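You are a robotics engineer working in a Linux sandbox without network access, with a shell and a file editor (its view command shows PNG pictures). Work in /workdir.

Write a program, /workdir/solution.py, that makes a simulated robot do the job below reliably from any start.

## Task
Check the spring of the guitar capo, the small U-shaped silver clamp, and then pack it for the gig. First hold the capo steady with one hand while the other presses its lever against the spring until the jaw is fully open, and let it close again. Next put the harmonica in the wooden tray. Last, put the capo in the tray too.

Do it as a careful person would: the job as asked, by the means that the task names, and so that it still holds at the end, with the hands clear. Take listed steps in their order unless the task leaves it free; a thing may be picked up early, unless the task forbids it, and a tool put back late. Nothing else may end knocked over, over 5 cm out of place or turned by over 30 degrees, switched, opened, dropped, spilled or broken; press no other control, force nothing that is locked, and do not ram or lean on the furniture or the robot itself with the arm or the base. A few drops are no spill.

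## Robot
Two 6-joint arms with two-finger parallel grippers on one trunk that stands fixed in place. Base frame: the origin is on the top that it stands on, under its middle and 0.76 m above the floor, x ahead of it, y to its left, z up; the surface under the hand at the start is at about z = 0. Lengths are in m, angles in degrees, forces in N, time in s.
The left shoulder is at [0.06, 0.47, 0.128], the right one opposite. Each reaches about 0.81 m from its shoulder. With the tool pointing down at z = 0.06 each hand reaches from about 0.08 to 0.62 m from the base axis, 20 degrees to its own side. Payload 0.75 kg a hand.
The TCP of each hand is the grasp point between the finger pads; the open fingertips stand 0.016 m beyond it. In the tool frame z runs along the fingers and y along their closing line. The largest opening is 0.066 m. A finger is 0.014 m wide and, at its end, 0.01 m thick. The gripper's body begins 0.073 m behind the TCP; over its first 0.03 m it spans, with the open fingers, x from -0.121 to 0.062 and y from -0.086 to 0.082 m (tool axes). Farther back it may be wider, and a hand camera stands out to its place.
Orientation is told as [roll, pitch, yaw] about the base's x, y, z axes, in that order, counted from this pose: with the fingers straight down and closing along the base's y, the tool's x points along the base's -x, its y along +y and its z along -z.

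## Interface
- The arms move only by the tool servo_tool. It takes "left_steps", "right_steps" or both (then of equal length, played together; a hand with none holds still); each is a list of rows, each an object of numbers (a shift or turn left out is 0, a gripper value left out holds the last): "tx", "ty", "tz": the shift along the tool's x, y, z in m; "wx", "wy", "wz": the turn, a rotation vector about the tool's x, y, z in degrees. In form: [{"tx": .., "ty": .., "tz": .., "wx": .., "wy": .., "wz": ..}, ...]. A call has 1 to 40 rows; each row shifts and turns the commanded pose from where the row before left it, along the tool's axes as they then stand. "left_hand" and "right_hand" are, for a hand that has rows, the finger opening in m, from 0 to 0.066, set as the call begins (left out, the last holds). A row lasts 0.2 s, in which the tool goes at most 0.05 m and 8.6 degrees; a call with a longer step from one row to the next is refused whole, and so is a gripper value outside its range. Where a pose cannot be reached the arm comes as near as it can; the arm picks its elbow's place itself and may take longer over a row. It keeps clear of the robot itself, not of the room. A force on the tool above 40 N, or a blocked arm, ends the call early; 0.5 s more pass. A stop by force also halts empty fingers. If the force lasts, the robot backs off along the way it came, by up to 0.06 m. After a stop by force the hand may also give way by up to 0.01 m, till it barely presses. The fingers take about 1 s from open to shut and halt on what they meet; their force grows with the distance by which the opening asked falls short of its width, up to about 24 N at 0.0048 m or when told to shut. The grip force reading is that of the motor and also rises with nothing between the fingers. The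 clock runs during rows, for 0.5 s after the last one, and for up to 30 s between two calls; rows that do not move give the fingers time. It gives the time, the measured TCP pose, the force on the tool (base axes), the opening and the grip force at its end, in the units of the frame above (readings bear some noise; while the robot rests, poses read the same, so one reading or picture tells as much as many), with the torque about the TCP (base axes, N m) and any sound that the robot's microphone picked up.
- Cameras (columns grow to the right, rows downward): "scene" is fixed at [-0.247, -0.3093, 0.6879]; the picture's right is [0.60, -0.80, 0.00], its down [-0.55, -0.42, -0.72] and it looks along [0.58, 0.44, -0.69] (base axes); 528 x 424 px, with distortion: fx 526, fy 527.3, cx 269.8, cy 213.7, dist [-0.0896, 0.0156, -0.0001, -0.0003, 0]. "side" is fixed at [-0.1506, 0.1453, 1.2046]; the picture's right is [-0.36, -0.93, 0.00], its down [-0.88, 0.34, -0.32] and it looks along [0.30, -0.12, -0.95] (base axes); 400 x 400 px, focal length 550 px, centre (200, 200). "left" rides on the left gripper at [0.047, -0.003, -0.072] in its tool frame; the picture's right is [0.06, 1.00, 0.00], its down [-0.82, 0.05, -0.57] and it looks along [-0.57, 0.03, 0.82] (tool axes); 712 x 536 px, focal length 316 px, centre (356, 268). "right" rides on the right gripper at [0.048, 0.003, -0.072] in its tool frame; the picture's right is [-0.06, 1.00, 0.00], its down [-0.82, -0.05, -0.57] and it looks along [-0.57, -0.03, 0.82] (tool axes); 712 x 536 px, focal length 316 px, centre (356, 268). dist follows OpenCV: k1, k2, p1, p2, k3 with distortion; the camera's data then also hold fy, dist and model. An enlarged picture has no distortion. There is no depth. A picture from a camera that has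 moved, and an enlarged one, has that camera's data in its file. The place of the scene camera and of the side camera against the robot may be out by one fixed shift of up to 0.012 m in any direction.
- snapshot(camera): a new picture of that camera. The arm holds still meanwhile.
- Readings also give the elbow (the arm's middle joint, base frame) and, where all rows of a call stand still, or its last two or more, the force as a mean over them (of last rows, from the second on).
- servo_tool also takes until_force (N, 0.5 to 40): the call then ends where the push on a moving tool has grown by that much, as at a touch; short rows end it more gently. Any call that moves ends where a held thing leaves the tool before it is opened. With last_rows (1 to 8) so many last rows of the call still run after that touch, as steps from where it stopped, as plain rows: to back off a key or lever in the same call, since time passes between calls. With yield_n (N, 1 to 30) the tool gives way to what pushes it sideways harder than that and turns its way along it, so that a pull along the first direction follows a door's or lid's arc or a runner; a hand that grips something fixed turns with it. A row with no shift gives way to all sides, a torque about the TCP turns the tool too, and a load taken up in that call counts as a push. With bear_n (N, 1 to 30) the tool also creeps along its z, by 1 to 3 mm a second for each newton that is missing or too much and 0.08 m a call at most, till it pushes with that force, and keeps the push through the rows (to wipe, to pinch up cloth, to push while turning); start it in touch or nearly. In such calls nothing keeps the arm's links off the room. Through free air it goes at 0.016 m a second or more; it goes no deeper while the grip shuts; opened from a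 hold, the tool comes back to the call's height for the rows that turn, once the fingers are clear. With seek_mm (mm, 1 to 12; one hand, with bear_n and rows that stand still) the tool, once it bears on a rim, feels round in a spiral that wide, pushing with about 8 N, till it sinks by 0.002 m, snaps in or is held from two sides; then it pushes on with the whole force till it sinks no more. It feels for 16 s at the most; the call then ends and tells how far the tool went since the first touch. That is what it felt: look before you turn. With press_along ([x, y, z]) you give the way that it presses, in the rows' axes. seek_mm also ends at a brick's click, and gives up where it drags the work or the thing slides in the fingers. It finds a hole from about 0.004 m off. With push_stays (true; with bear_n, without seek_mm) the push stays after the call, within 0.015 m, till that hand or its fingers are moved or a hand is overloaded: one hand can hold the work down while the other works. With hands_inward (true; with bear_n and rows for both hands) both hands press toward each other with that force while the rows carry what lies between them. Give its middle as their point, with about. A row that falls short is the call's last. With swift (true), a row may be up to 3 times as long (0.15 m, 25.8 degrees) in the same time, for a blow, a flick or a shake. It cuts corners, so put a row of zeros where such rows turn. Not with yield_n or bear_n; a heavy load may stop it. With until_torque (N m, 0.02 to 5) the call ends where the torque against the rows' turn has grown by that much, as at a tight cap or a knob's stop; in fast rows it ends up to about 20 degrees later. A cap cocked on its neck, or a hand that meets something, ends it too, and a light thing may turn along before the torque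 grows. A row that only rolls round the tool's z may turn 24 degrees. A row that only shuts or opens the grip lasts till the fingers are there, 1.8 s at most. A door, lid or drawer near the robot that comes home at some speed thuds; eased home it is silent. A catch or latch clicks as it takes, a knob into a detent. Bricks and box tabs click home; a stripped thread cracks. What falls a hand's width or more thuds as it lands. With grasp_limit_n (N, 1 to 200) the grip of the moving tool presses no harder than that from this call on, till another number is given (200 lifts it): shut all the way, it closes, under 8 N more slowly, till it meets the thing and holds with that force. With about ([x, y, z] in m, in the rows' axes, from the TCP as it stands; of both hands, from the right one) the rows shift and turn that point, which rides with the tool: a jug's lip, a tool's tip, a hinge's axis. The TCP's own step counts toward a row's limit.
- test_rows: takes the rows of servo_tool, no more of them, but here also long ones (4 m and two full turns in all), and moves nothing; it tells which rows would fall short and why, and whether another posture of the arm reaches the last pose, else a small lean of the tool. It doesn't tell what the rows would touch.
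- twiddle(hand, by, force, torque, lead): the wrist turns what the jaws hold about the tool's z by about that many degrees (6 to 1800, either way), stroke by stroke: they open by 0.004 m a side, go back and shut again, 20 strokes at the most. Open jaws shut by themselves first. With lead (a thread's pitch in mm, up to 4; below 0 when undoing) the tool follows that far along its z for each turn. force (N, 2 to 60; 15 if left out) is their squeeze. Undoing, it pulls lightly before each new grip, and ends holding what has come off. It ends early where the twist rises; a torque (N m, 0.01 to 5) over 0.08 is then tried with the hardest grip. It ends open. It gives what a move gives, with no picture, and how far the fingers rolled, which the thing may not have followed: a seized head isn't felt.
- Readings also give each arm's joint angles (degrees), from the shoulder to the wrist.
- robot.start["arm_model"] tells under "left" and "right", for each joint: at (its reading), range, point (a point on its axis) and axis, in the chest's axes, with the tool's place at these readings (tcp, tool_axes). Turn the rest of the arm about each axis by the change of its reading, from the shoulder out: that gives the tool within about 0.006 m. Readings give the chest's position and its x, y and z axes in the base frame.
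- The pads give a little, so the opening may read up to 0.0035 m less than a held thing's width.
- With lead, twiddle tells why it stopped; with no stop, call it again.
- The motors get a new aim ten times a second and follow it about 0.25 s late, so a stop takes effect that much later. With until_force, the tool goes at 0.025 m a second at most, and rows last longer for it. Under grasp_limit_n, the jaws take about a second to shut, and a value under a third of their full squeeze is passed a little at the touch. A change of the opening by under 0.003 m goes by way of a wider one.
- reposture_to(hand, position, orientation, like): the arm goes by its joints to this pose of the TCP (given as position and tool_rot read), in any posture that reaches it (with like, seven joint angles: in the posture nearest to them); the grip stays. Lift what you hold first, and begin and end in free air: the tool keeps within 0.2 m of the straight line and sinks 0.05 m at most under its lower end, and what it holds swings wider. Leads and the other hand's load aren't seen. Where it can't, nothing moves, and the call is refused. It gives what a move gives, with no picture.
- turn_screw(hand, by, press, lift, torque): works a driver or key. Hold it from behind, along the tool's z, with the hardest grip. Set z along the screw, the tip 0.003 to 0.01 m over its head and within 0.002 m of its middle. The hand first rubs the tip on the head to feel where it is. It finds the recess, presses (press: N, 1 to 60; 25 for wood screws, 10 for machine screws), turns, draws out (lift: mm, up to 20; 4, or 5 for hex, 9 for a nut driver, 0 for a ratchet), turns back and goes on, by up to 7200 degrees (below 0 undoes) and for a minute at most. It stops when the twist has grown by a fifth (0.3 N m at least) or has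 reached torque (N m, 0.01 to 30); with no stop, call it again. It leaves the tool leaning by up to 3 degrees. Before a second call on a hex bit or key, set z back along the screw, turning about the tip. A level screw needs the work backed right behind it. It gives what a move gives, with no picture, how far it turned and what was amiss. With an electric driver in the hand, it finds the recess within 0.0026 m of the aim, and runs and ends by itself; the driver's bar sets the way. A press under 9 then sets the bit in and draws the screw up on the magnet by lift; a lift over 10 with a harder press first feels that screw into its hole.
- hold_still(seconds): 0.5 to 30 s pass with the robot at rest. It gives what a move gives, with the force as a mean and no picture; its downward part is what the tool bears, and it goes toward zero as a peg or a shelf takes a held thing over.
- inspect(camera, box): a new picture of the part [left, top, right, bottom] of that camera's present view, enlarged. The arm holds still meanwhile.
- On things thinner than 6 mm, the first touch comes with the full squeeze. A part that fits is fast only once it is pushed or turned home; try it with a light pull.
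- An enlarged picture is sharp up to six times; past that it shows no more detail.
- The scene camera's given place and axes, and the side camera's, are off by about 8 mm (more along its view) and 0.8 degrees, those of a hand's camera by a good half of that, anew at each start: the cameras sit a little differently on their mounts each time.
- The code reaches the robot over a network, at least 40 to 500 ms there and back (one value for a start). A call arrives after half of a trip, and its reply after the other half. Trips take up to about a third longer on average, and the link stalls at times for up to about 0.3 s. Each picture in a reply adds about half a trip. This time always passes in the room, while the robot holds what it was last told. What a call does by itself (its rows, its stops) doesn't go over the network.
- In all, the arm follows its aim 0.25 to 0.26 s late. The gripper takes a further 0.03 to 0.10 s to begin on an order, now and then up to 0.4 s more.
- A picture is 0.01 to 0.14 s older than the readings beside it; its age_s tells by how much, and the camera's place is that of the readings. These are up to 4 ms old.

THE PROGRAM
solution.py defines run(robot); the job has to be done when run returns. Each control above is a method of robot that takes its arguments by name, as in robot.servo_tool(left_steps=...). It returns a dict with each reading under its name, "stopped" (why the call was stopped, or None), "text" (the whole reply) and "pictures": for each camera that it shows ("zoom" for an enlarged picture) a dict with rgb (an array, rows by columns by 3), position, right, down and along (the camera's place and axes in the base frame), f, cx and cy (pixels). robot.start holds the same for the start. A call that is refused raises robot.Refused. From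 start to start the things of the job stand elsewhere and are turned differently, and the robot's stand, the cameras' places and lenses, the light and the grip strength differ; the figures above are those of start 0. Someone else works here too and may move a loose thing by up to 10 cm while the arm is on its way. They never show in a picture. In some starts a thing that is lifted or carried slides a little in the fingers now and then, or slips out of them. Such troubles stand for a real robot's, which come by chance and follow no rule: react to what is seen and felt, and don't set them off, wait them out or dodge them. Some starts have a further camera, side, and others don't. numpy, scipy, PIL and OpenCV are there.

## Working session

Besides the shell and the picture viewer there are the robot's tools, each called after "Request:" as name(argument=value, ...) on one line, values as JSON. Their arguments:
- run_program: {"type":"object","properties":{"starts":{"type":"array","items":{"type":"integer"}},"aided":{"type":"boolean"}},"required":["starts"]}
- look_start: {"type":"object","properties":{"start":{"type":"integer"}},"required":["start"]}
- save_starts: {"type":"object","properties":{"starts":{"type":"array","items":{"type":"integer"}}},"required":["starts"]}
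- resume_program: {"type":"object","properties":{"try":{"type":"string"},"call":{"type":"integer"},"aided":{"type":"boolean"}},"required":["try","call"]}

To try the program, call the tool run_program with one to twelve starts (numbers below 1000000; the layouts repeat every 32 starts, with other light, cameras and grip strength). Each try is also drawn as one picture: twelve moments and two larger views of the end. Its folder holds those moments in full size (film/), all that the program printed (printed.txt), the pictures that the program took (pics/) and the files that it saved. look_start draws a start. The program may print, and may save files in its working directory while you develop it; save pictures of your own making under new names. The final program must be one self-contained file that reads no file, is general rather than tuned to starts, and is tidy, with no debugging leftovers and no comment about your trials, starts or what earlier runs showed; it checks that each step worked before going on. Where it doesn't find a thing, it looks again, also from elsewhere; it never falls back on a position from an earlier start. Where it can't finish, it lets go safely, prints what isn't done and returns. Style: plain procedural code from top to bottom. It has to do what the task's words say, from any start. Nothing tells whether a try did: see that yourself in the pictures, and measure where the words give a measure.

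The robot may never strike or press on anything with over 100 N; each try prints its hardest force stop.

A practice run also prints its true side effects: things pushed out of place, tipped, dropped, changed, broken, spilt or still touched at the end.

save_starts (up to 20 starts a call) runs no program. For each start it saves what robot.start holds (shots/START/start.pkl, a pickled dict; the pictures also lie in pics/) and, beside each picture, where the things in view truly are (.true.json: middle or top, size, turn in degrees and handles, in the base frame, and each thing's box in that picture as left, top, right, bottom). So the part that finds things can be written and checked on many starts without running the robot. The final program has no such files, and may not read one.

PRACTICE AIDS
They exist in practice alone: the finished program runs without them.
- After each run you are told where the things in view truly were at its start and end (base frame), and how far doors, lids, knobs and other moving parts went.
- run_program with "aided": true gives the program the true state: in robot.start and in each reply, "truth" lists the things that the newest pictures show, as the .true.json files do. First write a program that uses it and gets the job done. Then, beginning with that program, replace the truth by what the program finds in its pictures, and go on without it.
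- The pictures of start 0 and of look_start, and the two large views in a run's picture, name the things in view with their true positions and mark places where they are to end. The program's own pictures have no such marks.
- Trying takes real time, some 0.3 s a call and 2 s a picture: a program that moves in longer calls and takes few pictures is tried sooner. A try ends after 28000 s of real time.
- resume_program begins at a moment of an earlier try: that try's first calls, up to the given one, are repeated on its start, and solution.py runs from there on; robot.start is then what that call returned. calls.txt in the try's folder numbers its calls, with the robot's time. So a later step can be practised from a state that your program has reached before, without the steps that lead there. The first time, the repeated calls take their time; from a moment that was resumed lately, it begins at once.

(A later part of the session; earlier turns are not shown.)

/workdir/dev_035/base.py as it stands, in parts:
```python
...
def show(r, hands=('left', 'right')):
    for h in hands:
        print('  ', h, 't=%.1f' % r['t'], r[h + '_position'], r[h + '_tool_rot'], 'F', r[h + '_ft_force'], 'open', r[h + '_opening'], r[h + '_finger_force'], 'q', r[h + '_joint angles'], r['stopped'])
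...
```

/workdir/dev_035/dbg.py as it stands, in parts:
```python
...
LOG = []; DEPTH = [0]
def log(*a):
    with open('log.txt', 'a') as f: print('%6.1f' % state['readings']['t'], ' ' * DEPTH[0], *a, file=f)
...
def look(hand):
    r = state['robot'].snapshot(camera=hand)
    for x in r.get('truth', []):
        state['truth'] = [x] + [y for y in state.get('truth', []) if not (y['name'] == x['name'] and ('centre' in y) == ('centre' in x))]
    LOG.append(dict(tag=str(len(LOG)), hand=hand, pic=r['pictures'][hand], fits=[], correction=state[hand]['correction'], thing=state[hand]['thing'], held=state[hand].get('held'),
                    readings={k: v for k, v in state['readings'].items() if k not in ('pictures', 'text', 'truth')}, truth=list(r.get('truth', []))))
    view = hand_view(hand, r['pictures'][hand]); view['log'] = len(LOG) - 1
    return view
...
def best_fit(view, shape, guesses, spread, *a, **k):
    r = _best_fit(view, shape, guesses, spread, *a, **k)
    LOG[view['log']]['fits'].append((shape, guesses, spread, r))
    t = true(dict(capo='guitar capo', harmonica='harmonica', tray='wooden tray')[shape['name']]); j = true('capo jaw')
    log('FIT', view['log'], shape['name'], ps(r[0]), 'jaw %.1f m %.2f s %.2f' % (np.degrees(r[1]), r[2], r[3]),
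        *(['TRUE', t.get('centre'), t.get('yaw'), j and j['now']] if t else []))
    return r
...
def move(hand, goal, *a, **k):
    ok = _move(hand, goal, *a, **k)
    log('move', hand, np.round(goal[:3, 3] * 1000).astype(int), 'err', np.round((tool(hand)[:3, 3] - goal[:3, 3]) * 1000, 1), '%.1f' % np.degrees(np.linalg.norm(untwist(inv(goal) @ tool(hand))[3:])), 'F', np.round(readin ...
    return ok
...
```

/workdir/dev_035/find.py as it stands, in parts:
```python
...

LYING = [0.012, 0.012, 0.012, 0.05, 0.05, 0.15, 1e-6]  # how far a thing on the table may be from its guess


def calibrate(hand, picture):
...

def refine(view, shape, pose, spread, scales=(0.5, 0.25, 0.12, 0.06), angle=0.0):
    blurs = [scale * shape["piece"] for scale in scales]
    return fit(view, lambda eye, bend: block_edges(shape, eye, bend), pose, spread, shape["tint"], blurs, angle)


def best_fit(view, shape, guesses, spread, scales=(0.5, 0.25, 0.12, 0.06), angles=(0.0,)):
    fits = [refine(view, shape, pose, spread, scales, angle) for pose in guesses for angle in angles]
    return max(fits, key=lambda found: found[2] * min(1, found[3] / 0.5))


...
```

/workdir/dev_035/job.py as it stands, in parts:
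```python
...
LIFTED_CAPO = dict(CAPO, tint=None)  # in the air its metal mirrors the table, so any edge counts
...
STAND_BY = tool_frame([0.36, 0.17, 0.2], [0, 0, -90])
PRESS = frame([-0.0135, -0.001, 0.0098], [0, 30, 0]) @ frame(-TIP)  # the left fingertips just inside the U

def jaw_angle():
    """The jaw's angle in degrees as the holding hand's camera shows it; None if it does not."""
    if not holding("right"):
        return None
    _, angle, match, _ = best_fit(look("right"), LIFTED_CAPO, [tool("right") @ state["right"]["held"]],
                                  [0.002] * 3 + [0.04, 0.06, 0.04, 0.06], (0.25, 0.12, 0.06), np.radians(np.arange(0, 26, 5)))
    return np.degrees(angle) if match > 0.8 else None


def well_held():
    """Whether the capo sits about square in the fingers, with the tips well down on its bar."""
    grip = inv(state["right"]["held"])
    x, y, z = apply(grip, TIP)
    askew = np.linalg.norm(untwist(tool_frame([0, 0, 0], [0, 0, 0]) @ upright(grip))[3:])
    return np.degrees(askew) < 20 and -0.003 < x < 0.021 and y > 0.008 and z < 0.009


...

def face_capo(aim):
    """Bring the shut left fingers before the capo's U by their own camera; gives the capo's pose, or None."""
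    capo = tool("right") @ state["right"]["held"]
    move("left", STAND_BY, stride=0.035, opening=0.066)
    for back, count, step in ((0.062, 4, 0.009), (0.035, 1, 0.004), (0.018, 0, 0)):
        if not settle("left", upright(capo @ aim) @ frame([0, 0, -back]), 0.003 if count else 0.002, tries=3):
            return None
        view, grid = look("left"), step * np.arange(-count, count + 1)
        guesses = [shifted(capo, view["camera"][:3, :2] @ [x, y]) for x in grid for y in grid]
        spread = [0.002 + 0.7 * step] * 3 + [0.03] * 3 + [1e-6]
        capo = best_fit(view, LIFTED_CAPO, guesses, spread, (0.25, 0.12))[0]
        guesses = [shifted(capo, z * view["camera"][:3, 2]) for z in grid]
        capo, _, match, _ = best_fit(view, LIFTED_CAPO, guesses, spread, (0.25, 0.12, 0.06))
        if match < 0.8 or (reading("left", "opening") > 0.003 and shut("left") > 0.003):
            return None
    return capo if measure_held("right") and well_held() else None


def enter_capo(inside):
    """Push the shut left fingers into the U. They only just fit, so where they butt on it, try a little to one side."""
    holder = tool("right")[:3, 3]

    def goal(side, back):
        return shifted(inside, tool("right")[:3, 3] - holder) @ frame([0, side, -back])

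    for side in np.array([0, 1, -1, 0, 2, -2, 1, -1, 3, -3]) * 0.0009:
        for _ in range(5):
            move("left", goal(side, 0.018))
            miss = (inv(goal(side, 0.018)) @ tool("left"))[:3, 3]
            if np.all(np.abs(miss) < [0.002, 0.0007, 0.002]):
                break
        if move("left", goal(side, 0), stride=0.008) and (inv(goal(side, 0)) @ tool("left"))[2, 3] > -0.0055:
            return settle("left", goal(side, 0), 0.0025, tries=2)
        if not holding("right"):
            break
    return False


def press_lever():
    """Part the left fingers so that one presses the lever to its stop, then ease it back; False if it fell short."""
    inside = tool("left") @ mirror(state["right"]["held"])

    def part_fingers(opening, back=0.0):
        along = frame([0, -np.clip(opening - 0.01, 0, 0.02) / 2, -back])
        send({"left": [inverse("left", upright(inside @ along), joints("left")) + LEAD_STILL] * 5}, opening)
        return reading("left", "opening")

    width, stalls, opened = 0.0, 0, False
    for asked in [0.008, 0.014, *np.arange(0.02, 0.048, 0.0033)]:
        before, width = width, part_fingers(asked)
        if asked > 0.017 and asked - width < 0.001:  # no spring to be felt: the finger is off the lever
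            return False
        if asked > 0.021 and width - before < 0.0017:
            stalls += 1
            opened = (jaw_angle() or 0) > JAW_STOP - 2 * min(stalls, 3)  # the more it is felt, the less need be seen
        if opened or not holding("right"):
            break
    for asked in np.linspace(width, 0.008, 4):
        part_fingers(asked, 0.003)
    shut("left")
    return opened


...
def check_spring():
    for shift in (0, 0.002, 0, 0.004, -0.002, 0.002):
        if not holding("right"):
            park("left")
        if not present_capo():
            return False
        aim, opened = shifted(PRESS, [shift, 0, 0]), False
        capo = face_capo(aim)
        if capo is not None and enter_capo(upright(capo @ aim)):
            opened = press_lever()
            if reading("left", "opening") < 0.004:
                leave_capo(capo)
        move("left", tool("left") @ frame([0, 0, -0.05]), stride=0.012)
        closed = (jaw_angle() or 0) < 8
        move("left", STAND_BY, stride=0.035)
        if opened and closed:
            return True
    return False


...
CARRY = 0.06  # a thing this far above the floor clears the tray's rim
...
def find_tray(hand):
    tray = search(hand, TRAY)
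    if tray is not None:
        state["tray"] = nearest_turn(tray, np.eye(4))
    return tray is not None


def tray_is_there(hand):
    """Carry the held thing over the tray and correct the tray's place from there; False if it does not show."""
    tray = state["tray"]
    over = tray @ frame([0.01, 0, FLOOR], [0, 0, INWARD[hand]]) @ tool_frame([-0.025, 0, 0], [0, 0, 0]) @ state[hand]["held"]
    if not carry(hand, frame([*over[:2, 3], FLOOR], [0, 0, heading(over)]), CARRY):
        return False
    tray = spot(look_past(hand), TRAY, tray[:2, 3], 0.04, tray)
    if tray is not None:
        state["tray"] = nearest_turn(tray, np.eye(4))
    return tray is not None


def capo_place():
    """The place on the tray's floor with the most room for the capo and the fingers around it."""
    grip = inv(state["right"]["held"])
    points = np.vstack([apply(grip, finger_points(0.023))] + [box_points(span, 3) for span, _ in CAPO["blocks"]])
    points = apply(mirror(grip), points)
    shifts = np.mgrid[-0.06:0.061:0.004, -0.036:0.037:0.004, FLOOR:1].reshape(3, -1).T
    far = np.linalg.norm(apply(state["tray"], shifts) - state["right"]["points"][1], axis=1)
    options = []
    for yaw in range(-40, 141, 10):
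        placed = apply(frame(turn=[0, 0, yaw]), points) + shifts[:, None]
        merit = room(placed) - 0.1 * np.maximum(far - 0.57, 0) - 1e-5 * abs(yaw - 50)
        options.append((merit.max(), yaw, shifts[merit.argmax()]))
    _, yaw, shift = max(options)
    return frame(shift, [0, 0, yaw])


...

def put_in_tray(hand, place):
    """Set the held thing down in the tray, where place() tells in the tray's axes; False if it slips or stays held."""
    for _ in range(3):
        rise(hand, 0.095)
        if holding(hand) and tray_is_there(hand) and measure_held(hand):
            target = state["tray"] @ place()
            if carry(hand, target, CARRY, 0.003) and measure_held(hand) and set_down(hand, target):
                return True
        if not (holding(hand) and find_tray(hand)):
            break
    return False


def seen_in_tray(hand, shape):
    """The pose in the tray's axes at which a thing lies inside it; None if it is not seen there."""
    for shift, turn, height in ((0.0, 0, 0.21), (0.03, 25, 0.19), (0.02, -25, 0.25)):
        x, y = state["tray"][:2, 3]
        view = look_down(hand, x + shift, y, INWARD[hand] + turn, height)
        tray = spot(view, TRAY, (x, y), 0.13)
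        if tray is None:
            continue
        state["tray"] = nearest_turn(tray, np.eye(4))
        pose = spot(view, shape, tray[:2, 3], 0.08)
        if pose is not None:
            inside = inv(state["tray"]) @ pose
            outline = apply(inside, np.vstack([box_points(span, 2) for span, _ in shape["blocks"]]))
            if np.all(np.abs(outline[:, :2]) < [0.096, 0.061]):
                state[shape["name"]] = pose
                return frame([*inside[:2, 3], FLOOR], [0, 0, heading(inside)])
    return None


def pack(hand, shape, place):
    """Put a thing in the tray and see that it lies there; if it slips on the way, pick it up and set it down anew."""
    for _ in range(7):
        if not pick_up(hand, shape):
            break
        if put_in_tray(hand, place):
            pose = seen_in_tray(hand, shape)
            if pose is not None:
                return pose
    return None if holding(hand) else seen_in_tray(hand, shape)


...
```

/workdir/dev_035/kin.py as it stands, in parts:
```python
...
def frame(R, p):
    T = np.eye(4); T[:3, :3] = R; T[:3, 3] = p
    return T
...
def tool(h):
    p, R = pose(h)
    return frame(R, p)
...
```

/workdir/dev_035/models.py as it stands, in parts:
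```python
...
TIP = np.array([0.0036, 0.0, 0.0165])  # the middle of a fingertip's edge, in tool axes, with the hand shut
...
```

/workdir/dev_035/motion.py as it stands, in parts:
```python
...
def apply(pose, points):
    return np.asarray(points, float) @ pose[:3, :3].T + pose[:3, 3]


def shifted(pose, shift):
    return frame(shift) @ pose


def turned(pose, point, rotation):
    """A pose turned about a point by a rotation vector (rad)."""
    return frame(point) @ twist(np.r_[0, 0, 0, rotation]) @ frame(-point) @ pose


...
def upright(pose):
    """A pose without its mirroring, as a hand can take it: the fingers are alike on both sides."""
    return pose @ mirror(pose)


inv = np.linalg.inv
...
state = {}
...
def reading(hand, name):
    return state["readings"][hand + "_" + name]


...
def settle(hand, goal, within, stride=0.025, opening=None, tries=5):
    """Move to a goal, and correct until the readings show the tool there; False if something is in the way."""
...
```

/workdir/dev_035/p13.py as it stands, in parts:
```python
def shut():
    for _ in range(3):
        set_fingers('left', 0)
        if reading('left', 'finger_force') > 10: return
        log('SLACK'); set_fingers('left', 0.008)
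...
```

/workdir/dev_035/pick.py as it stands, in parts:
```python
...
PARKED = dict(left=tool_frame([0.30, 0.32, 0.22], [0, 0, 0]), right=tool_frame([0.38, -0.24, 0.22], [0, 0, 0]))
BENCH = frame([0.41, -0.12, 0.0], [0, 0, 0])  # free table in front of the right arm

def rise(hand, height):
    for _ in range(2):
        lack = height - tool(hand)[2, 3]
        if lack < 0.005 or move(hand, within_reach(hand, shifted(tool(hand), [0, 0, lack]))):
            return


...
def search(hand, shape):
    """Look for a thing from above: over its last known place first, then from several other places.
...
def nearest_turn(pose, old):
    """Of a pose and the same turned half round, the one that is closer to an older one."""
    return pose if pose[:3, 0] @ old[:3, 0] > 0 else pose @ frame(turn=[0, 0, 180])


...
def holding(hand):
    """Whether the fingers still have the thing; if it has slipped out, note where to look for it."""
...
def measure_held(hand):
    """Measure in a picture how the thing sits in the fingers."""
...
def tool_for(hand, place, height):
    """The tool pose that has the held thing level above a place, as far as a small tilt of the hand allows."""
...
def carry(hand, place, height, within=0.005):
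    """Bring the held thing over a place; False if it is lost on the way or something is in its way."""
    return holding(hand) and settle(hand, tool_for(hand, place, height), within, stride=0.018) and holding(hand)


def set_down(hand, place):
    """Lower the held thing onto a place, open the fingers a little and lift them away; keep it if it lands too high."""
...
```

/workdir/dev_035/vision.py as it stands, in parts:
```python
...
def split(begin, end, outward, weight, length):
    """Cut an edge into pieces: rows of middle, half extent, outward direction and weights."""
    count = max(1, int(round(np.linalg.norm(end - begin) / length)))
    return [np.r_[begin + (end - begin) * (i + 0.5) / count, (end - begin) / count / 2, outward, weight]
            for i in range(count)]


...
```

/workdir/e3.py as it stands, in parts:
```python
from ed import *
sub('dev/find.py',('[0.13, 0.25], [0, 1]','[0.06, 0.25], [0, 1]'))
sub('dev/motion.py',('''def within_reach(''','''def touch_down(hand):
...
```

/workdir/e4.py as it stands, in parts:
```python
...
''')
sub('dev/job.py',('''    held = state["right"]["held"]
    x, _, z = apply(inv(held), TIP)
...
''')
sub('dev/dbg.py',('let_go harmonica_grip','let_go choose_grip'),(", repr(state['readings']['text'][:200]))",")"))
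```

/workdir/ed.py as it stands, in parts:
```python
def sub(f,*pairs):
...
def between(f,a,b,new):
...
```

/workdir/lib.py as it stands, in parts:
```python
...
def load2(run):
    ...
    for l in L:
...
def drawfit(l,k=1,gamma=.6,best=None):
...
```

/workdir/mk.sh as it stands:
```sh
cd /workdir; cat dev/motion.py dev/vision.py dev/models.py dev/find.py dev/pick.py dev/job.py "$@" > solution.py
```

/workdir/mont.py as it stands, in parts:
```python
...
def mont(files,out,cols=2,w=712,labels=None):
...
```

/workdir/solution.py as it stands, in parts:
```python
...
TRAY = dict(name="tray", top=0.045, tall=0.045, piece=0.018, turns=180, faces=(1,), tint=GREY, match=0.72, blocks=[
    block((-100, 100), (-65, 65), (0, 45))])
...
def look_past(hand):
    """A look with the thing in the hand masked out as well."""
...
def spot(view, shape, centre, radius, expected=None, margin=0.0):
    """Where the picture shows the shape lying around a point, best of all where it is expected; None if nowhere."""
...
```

```bash
cd /workdir; cat > t43.py <<'E'
import re,glob,numpy as np,sys
for d in sorted(glob.glob('runs/03[35]_*')) if len(sys.argv)<2 else sorted(glob.glob('runs/%s_*'%sys.argv[1])):
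    ent=False
    for l in open(d+'/log.txt'):
        if '> enter_capo' in l:
            ent=True;rows=[];v=[float(x) for x in re.findall(r'[-\d.]+',l.split('(')[1])]
            from scipy.spatial.transform import Rotation as R
            z=R.from_euler('xyz',v[3:6],degrees=True).as_matrix()[:,2];p0=np.array(v[:3])
        if ent and 'move left' in l:
            g,e,F,r=[np.array([float(x) for x in s.split()]) for s in re.findall(r'\[(.*?)\]',l)]
            rows.append((g,e,r))
        if '< enter_capo' in l:
            ent=False;r0=rows[0][2]
            s=[-(g+e-p0-(r-r0))@z for g,e,r in rows if -(g-p0-(r-r0))@z<12]
            print(d[5:],np.round(s,1),l.split()[-1])
E
python t43.py
```

```text
033_start10 [-0.  0.] True
033_start12 [12.7 12.7 12.8 12.3 10.8  8.1 10.4 -0.1 -0.4] True
033_start14 [ 1.8 -0.3] True
033_start15 [ 9.  -0.4 -1.2 -1.5] True
033_start16 [12.4  8.5  3.6 -0.5] True
033_start19 [-0.5 -1.1] True
033_start20 [10.4  8.   5.7  8.4  8.3  5.9  8.   1.9  0. ] True
033_start21 [8.8 7.3 1.4 0.4] True
035_start12 [13.1  0.9  0.3] True
035_start22 [2.6 0.3] True
035_start25 [9.7 8.5 9.  2.8 0.3] True
035_start26 [-1.  -0.3] True
035_start27 [4.4 2. ] True
035_start28 [12.4 10.6  0.5  0.8] True
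035_start29 [9.9 9.5 1.3 0.1] True
035_start30 [ 1.5 -0.9] True
035_start31 [8.4 7.3 6.8 7.4 5.8 1.1] True
035_start31 [ 9.1  5.8  7.   6.   0.4 -0.3] True
035_start6 [2.1 0.6] True
```

```bash
cd /workdir; sed -n 96,114p runs/035_start31/log.txt | sed 's/  */ /g' | cut -c1-150; python t34.py "035_start31:[10,11,12,13]"
```

```text
 138.4 move left [382 -25 156] err [1.1 2.9 0.8] 0.4 F [-10 16 3] open 0.0002 R [ 4.1 -2.5 2.8]
 140.0 move left [385 -28 156] err [ 1. -0.5 2. ] 0.3 F [-12 16 3] open 0.0002 R [ 5.9 -4.1 2.5]
 140.0 < enter_capo True
 140.0 > press_lever
 141.8 fingers left 0.0080 0.004 0.0
 143.6 fingers left 0.0140 0.0095 0.2
 145.5 fingers left 0.0200 0.0157 0.0
 147.3 fingers left 0.0233 0.0231 0.0
 147.3 < press_lever False
 150.1 move left [375 18 158] err [-0.2 -1. -1.1] 0.3 F [ 11 -10 -5] open 0.0238 R [ 2.1 -0.6 2.4]
 150.1 > jaw_angle
 150.1 FIT 12 capo (397.9 -35.3 133.0 | 4.2 65.0 -89.3) jaw 6.9 m 0.89 s 0.50 TRUE [0.389, -0.044, 0.136] -84.0 -0.0
 150.1 < jaw_angle 6.8943
 158.1 move left [360 170 200] err [-0.3 1.6 0. ] 0.5 F [ 13 -12 6] open 0.0238 R [ 1.6 -0.1 2.9]
 158.1 > present_capo
 158.1 > pick_up right capo
 158.1 < pick_up True
 159.7 move right [410 -60 130] err [-1.7 0.8 0.4] 0.2 F [5 1 3] open 0.0092 R 
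 161.1 > measure_held right
035_start31 [array([-0. ,  2.6, -7.5, -0.2,  0.2,  0.6]), array([ 3.6, -2.7,  1.2, -0.3, -0.3, -0.1])]
```

View /workdir/pics/m.png

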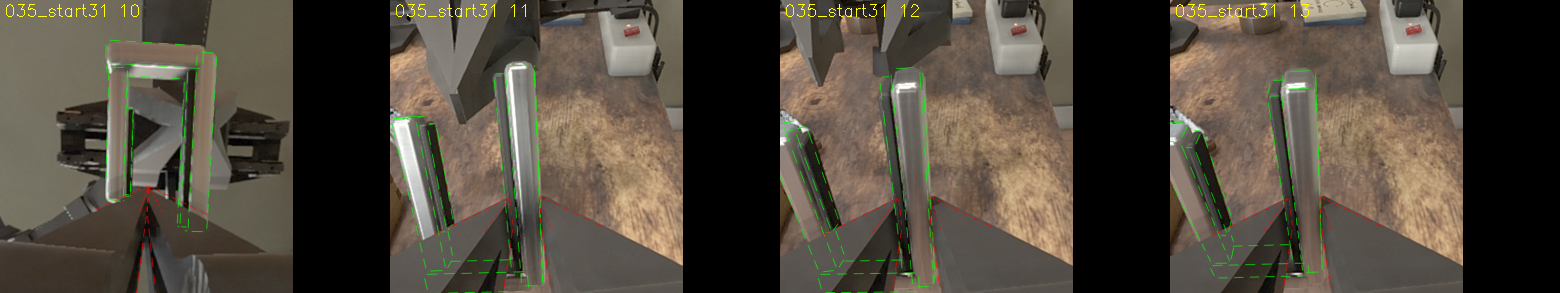

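```bash
cd /workdir; python - <<'E'
from ed import *
between('dev/job.py','def face_capo','def press_lever','''def face_capo(aim):
    """Bring the left fingers before the capo's U by their own camera and shut them; gives the capo's pose, or None."""
    capo = tool("right") @ state["right"]["held"]
    move("left", STAND_BY, stride=0.035, opening=0.066)
    for back, count, step in ((0.062, 4, 0.009), (0.035, 1, 0.004)):
        if not settle("left", upright(capo @ aim) @ frame([0, 0, -back]), 0.003, tries=3):
            return None
        view, grid = look("left"), step * np.arange(-count, count + 1)
        spread = [0.002 + 0.7 * step] * 3 + [0.03] * 3 + [1e-6]
        guesses = [shifted(capo, view["camera"][:3, :2] @ [x, y]) for x in grid for y in grid]
        capo = best_fit(view, LIFTED_CAPO, guesses, spread, FINE[:2])[0]
        guesses = [shifted(capo, z * view["camera"][:3, 2]) for z in grid]
        capo, _, match, _ = best_fit(view, LIFTED_CAPO, guesses, spread, FINE)
        if match < 0.8 or (reading("left", "opening") > 0.003 and shut("left") > 0.003):
            return None
    return capo if measure_held("right") and well_held() else None


def enter_capo(capo, aim):
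    """Push the shut left fingers into the U; gives the capo's pose once they are seen inside, or None.

    They only just fit, so where they butt on it, try again a little to one side."""
    offset = shifted(capo, -tool("right")[:3, 3])  # the capo moves along when the holding arm gives way

    def goal(side, back):
        return upright(shifted(offset, tool("right")[:3, 3]) @ aim) @ frame([0, side, -back])

    def miss(side, back):
        return (inv(goal(side, back)) @ tool("left"))[:3, 3]

    def see():
        expected = shifted(offset, tool("right")[:3, 3])
        guesses = [expected @ turned(np.eye(4), np.array([0.011, 0, 0.006]), [0, tilt, 0]) for tilt in (0, 0.1, 0.2)]
        seen, _, match, _ = best_fit(look("left"), LIFTED_CAPO, guesses, [0.002] * 3 + [0.03] * 3 + [1e-6], FINE)
        offset[:] = shifted(seen if match > 0.85 else expected, -tool("right")[:3, 3])
        return shifted(offset, tool("right")[:3, 3])

    for side in np.array([0, -1, 1, 0, 2, -2, 1, -1, 3, -3]) * 0.0009:
        if not (holding("right") and settle("left", goal(side, 0.018), 0.002, tries=2)):
            break
        see()
        for _ in range(5):
            if np.all(np.abs(miss(side, 0.018)) < [0.002, 0.0007, 0.002]):
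                break
            move("left", goal(side, 0.018))
        if move("left", goal(side, 0), stride=0.008) and miss(side, 0)[2] > -0.005:
            settle("left", goal(side, 0), 0.0025, tries=2)
            capo = see()
            if apply(inv(capo) @ tool("left"), TIP)[2] > 0.0065:
                return capo
    return None


''')
sub('dev/job.py',
 ('''        if capo is not None and enter_capo(upright(capo @ aim)):
''','''        if capo is not None:
            capo = enter_capo(capo, aim)
        if capo is not None:
'''),
 ('[0.04, 0.06, 0.04, 0.06], (0.25, 0.12, 0.06), np.radians','[0.04, 0.06, 0.04, 0.06], FINE, np.radians'),
 ('PRESS = frame([-0.0135, -0.001,','PRESS = frame([-0.0135, -0.0008,'),
)
sub('dev/find.py',
 ('def refine(view, shape, pose, spread, scales=(0.5, 0.25, 0.12, 0.06), angle=0.0):','def refine(view, shape, pose, spread, scales, angle):'),
 ('def best_fit(view, shape, guesses, spread, scales=(0.5, 0.25, 0.12, 0.06), angles=(0.0,)):','def best_fit(view, shape, guesses, spread, scales=(0.5, *FINE), angles=(0.0,)):'),
 ('# how far a thing on the table may be from its guess\n','# how far a thing on the table may be from its guess\nFINE = (0.25, 0.12, 0.06)  # the scales for a fit from a good guess, as shares of a piece of edge\n'))
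sub('dev/dbg.py',("""        *(['TRUE', t.get('centre')""","""        *(['TIP', np.round(1e3 * apply(inv(r[0]) @ tool('left'), TIP), 1)] if shape['name'] == 'capo' and LOG[view['log']]['hand'] == 'left' else []),
        *(['TRUE', t.get('centre')"""))
E
cat > pe.py <<'E'
import sys,re,glob
for d in sorted(glob.glob('runs/%s_*'%sys.argv[1]),key=lambda x:int(x.split('start')[1])):
    ent=on=False;print(d[5:],end=' ')
    for l in open(d+'/log.txt'):
        if '> enter_capo' in l: ent=True;print('\n   E',end=' ');n=0
        if '< enter_capo' in l: ent=False;print('None' if 'None' in l else 'in',end=' ')
        if ent and 'FIT' in l:
            t=[float(x) for x in re.search(r'TIP \[(.*?)\]',l)[1].split()];p=re.search(r'\| (\S+) (\S+) ',l)[2]
            print('[%.0f %.1f %.0f p%.0f m%s]'%(*t,float(p),re.search(r' m \d(\S+)',l)[1]) if t[2]>-2 else '%.0f'%float(p),end=' ')
        if '> press_lever' in l: on=True
        if on and 'fingers left' in l and float(l.split()[3])>.0225: print('%.0f/%.0f'%tuple(1e3*float(x) for x in l.split()[3:5]),end=' ')
        if '< jaw' in l: print('A='+l.split()[-1][:4],end=' ')
        if 'STOPPED' in l: print('STOP',l.split()[0],end=' ')
        if '< face_capo None' in l: print(l.split()[0],'FACE None',end=' ')
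        if '< press_lever' in l: on=False;print(l.split()[-1],end=' ')
    print()
E
sed -n '/> pack right/,$p' runs/035_start6/log.txt | sed 's/  */ /g' | grep -v FIT | cut -c1-130 | head -60
```

```text
 300.9 > pack right capo ..
 300.9 > pick_up right capo
 300.9 < pick_up True
 300.9 > put_in_tray right ..
 302.9 move right [ 424 -105 95] err [ 1.1 -1.7 -2. ] 0.1 F [-1 -1 -8] open 0.0088 R 
 302.9 > tray_is_there right
 308.5 move right [236 7 85] err [ 1.8 -0.6 2.9] 0.9 F [ -4 -14 -1] open 0.0088 R 
 308.5 < tray_is_there True
 308.5 > measure_held right
 308.5 < measure_held True held (14.0 13.3 19.8 | 179.3 -9.9 179.6)
 308.5 > capo_place
 308.5 < capo_place (48.0 -28.0 6.0 | 0.0 0.0 0.0)
 318.3 move right [311 13 83] err [-1.3 2.5 -1.8] 0.4 F [-14 -24 -4] open 0.0088 R 
 319.9 move right [311 13 83] err [ 1.5 1. -2. ] 0.3 F [ 6 12 -3] open 0.0088 R 
 319.9 > measure_held right
 319.9 < measure_held True held (14.4 14.1 18.3 | 179.5 -10.5 -179.7)
 319.9 > set_down right (297.2 -1.1 3.6 | 0.0 0.0 2.3)
 323.6 move right [311 14 31] err [-0.1 1.2 14.6] 1.6 F [ 0 0 12] open 0.0096 R 
 325.4 move right [311 14 31] err [0.1 2.2 9.9] 1.5 F [-3 -7 17] open 0.0096 R 
 327.0 move right [311 16 51] err [-0.9 -0.8 -9. ] 0.6 F [-1 -1 0] open 0.0092 R 
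 329.5 move right [310 15 120] err [ 1.7 -1. -16.2] 2.1 F [ 3 5 -6] open 0.0089 R 
 329.5 < set_down False
 329.5 > search right tray
 331.1 move right [311 13 120] err [ 0.1 -0. 0.1] 0.2 F [16 28 5] open 0.0089 R 
 336.4 move right [248 -6 250] err [-0.1 -0.4 2.5] 0.4 F [ 5 10 0] open 0.0089 R 
 336.4 < search (237.4 22.5 0.0 | 0.0 0.0 -1.6)
 336.4 > tray_is_there right
 342.0 move right [247 1 84] err [-1.5 -1.4 1.9] 0.5 F [-2 -9 2] open 0.0089 R 
 342.0 < tray_is_there True
 342.0 > measure_held right
 342.0 < measure_held True held (16.7 13.5 20.7 | 179.4 -30.9 -178.6)
 342.0 > capo_place
 342.0 < capo_place (32.0 -28.0 6.0 | 0.0 0.0 10.0)
 351.0 move right [292 11 96] err [ 0.6 -0. -0.9] 0.3 F [-15 -24 -6] open 0.0089 R 
 351.0 > measure_held right
 351.0 < measure_held True held (17.6 13.0 21.4 | 177.4 -32.7 -178.0)
 351.0 > set_down right (282.3 -4.1 3.2 | 0.0 0.0 12.4)
 354.3 move right [293 12 47] err [-0.3 -0.1 -0.1] 0.3 F [-4 -5 3] open 0.0089 R 
 358.6 TOUCH right [292.7 11.7 46.5] [ 1. 1. -25.8] [5. 7. 9.] 0.0089 None
 361.0 fingers right 0.0179 0.0173 0.1
 363.6 move right [293 12 120] err [-0.5 -2. -4.8] 0.4 F [-2 -1 -8] open 0.0176 R 
 363.6 < set_down True
 363.6 < put_in_tray True
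 363.6 > seen_in_tray right capo
 368.5 fingers right 0.0660 0.0659 0.0
 368.5 move right [249 -7 210] err [-0.4 0.9 4.4] 0.4 F [ 9 20 6] open 0.0659 R 
 375.9 move right [282 -19 190] err [ 0.8 -1. -1.2] 0.2 F [10 22 8] open 0.0659 R 
 375.9 < seen_in_tray (60.3 -28.1 6.0 | 0.0 0.0 9.8)
 375.9 < pack (60.3 -28.1 6.0 | 0.0 0.0 9.8)
 375.9 > let_go
 382.8 move left [300 320 220] err [ 1.8 -0.8 -3.7] 0.8 F [-8 6 -4] open 0.066 R 
 389.5 move right [ 380 -240 220] err [-1.4 -0.8 2. ] 0.8 F [9 7 0] open 0.0659 R 
 389.5 < let_go None
 389.5 END real 594 s cal 0.9498648760965984 0.9571040811134869
```

```bash
cd /workdir; sed -n '/> pack right/,$p' runs/035_start6/log.txt | sed 's/  */ /g' | grep "FIT.*tray" | cut -c1-130; python - <<'E'
exec(open('lib.py').read())
L=load2('runs/035_start6')
idx=[i for i,l in enumerate(L) if l['hand']=='right' and any(f[0]['name']=='tray' for f in l['fits'])][-5:-1]
print(idx)
mont([drawfit(L[i]) for i in idx],'pics/m.png',2,712,[str(i) for i in idx])
E
```

```text
 308.5 FIT 30 tray (249.4 19.4 -8.7 | 5.0 0.4 -177.7) jaw -0.0 m 1.00 s 0.44 TRUE [0.22, 0.03, 0.023] 0.0 -0.0
 308.5 FIT 30 tray (225.5 22.8 -0.4 | -0.0 -0.0 2.2) jaw 0.0 m 0.49 s 0.44 TRUE [0.22, 0.03, 0.023] 0.0 -0.0
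 336.4 FIT 33 tray (266.7 2.7 -12.9 | -5.1 -6.9 -1.2) jaw -0.0 m 0.88 s 0.69 TRUE [0.22, 0.03, 0.023] 0.0 -0.0
 342.0 FIT 34 tray (249.5 19.9 -9.7 | 3.2 -0.2 -177.6) jaw -0.0 m 1.00 s 0.33 TRUE [0.22, 0.03, 0.023] 0.0 -0.0
 342.0 FIT 34 tray (240.1 22.1 2.1 | -0.7 -0.1 2.4) jaw 0.0 m 0.62 s 0.36 TRUE [0.22, 0.03, 0.023] 0.0 -0.0
 368.5 FIT 37 tray (263.5 2.6 -11.7 | 2.0 6.8 179.0) jaw -0.0 m 0.88 s 0.89 TRUE [0.221, 0.028, 0.023] -1.0 -0.0
 375.9 FIT 38 tray (257.7 0.8 -19.5 | 6.3 7.0 -179.8) jaw -0.0 m 0.89 s 0.83 TRUE [0.221, 0.028, 0.023] -1.0 -0.0
[30, 33, 34, 37]
```

View /workdir/pics/m.png

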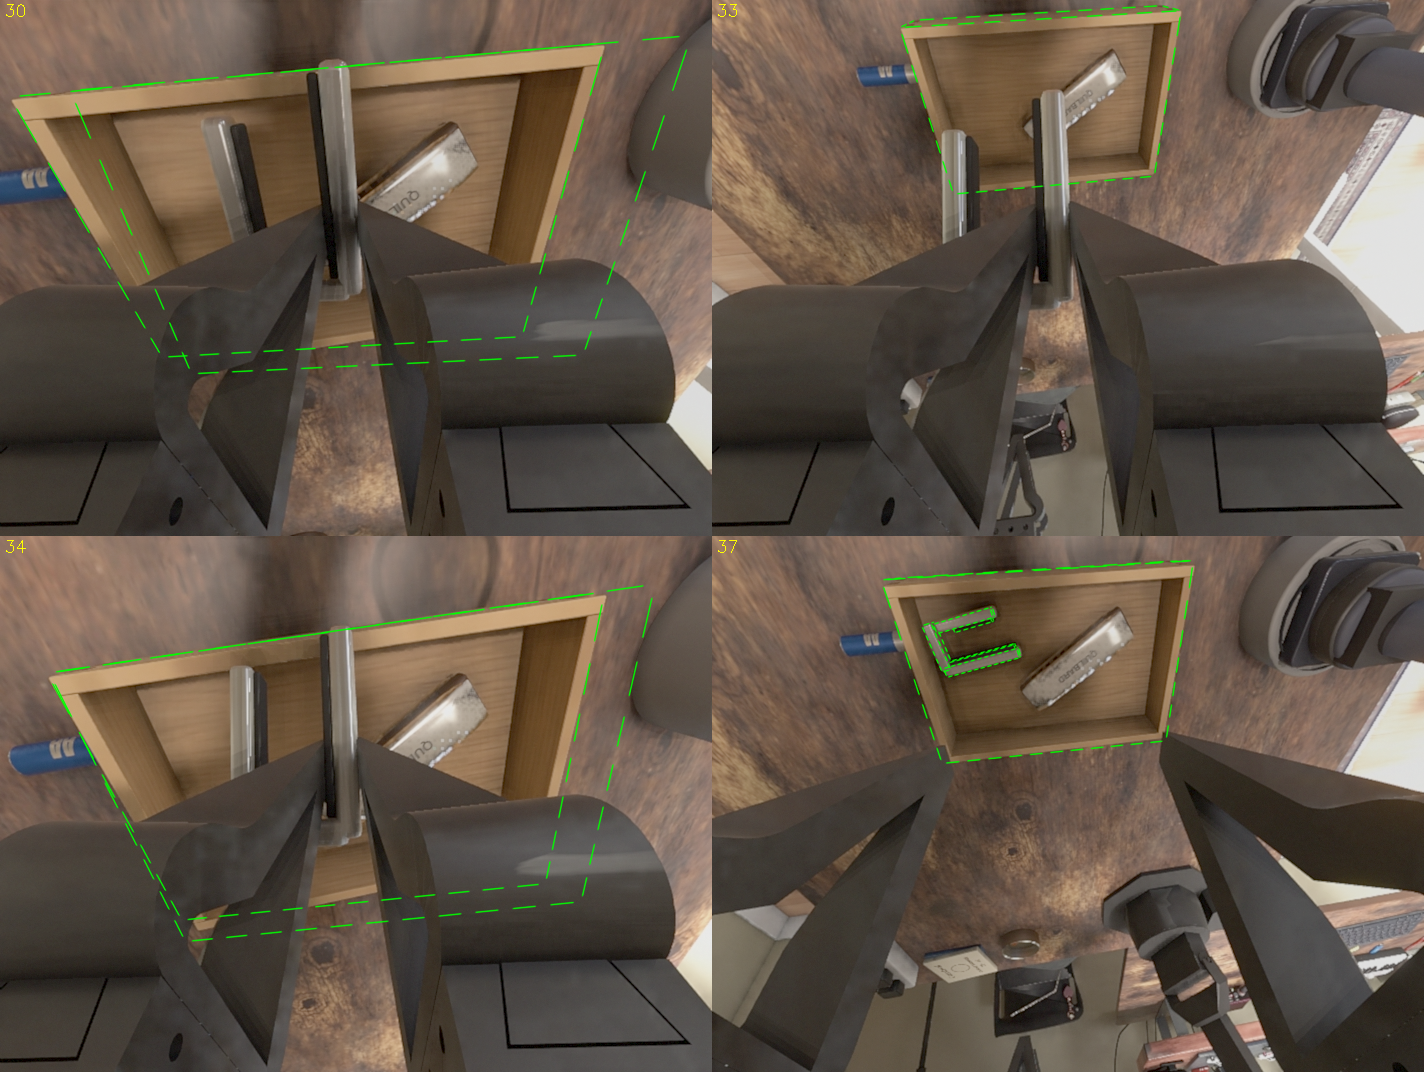

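```bash
cd /workdir; python - <<'E'
from ed import *
between('dev/job.py','def tray_is_there','def capo_place','''def tray_is_there(hand, place):
    """Correct the tray's place from over its corner, with the wrist turned as it will be; False if it does not show."""
    tray = state["tray"]
    over = tool_for(hand, tray @ place, CARRY)
    ahead, corner = -over[:3, 0] * [1, 1, 0], apply(tray, np.sign(place[:3, 3]) * [0.1, 0.065, 0])
    if not carry(hand, shifted(tray @ place, ahead * (0.02 + (corner - over[:3, 3]) @ ahead)), CARRY):
        return False
    tray = spot(look_past(hand), TRAY, tray[:2, 3], 0.05, tray)
    if tray is not None:
        state["tray"] = nearest_turn(tray, np.eye(4))
    return tray is not None


''')
between('dev/job.py','def put_in_tray','def seen_in_tray','''def put_in_tray(hand, choose_place):
    """Set the held thing down at the chosen place in the tray's axes; False if it slips or stays held."""
    for _ in range(3):
        rise(hand, 0.095)
        if not holding(hand):
            break
        place = choose_place()
        if tray_is_there(hand, place):
            target = state["tray"] @ place
            if carry(hand, target, CARRY, 0.003) and measure_held(hand) and set_down(hand, target):
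                return True
        if not (holding(hand) and find_tray(hand)):
            break
    return False


''')
sub('dev/job.py',('def pack(hand, shape, place):','def pack(hand, shape, choose_place):'),('if put_in_tray(hand, place):','if put_in_tray(hand, choose_place):'))
sub('dev/pick.py',('BENCH = frame([0.41, -0.12, 0.0], [0, 0, 0])','BENCH = frame([0.42, -0.18, 0.0])'))
E
sh mk.sh dev/dbg.py; python -c "import ast;ast.parse(open('solution.py').read())"
```

```text
(no output)
```

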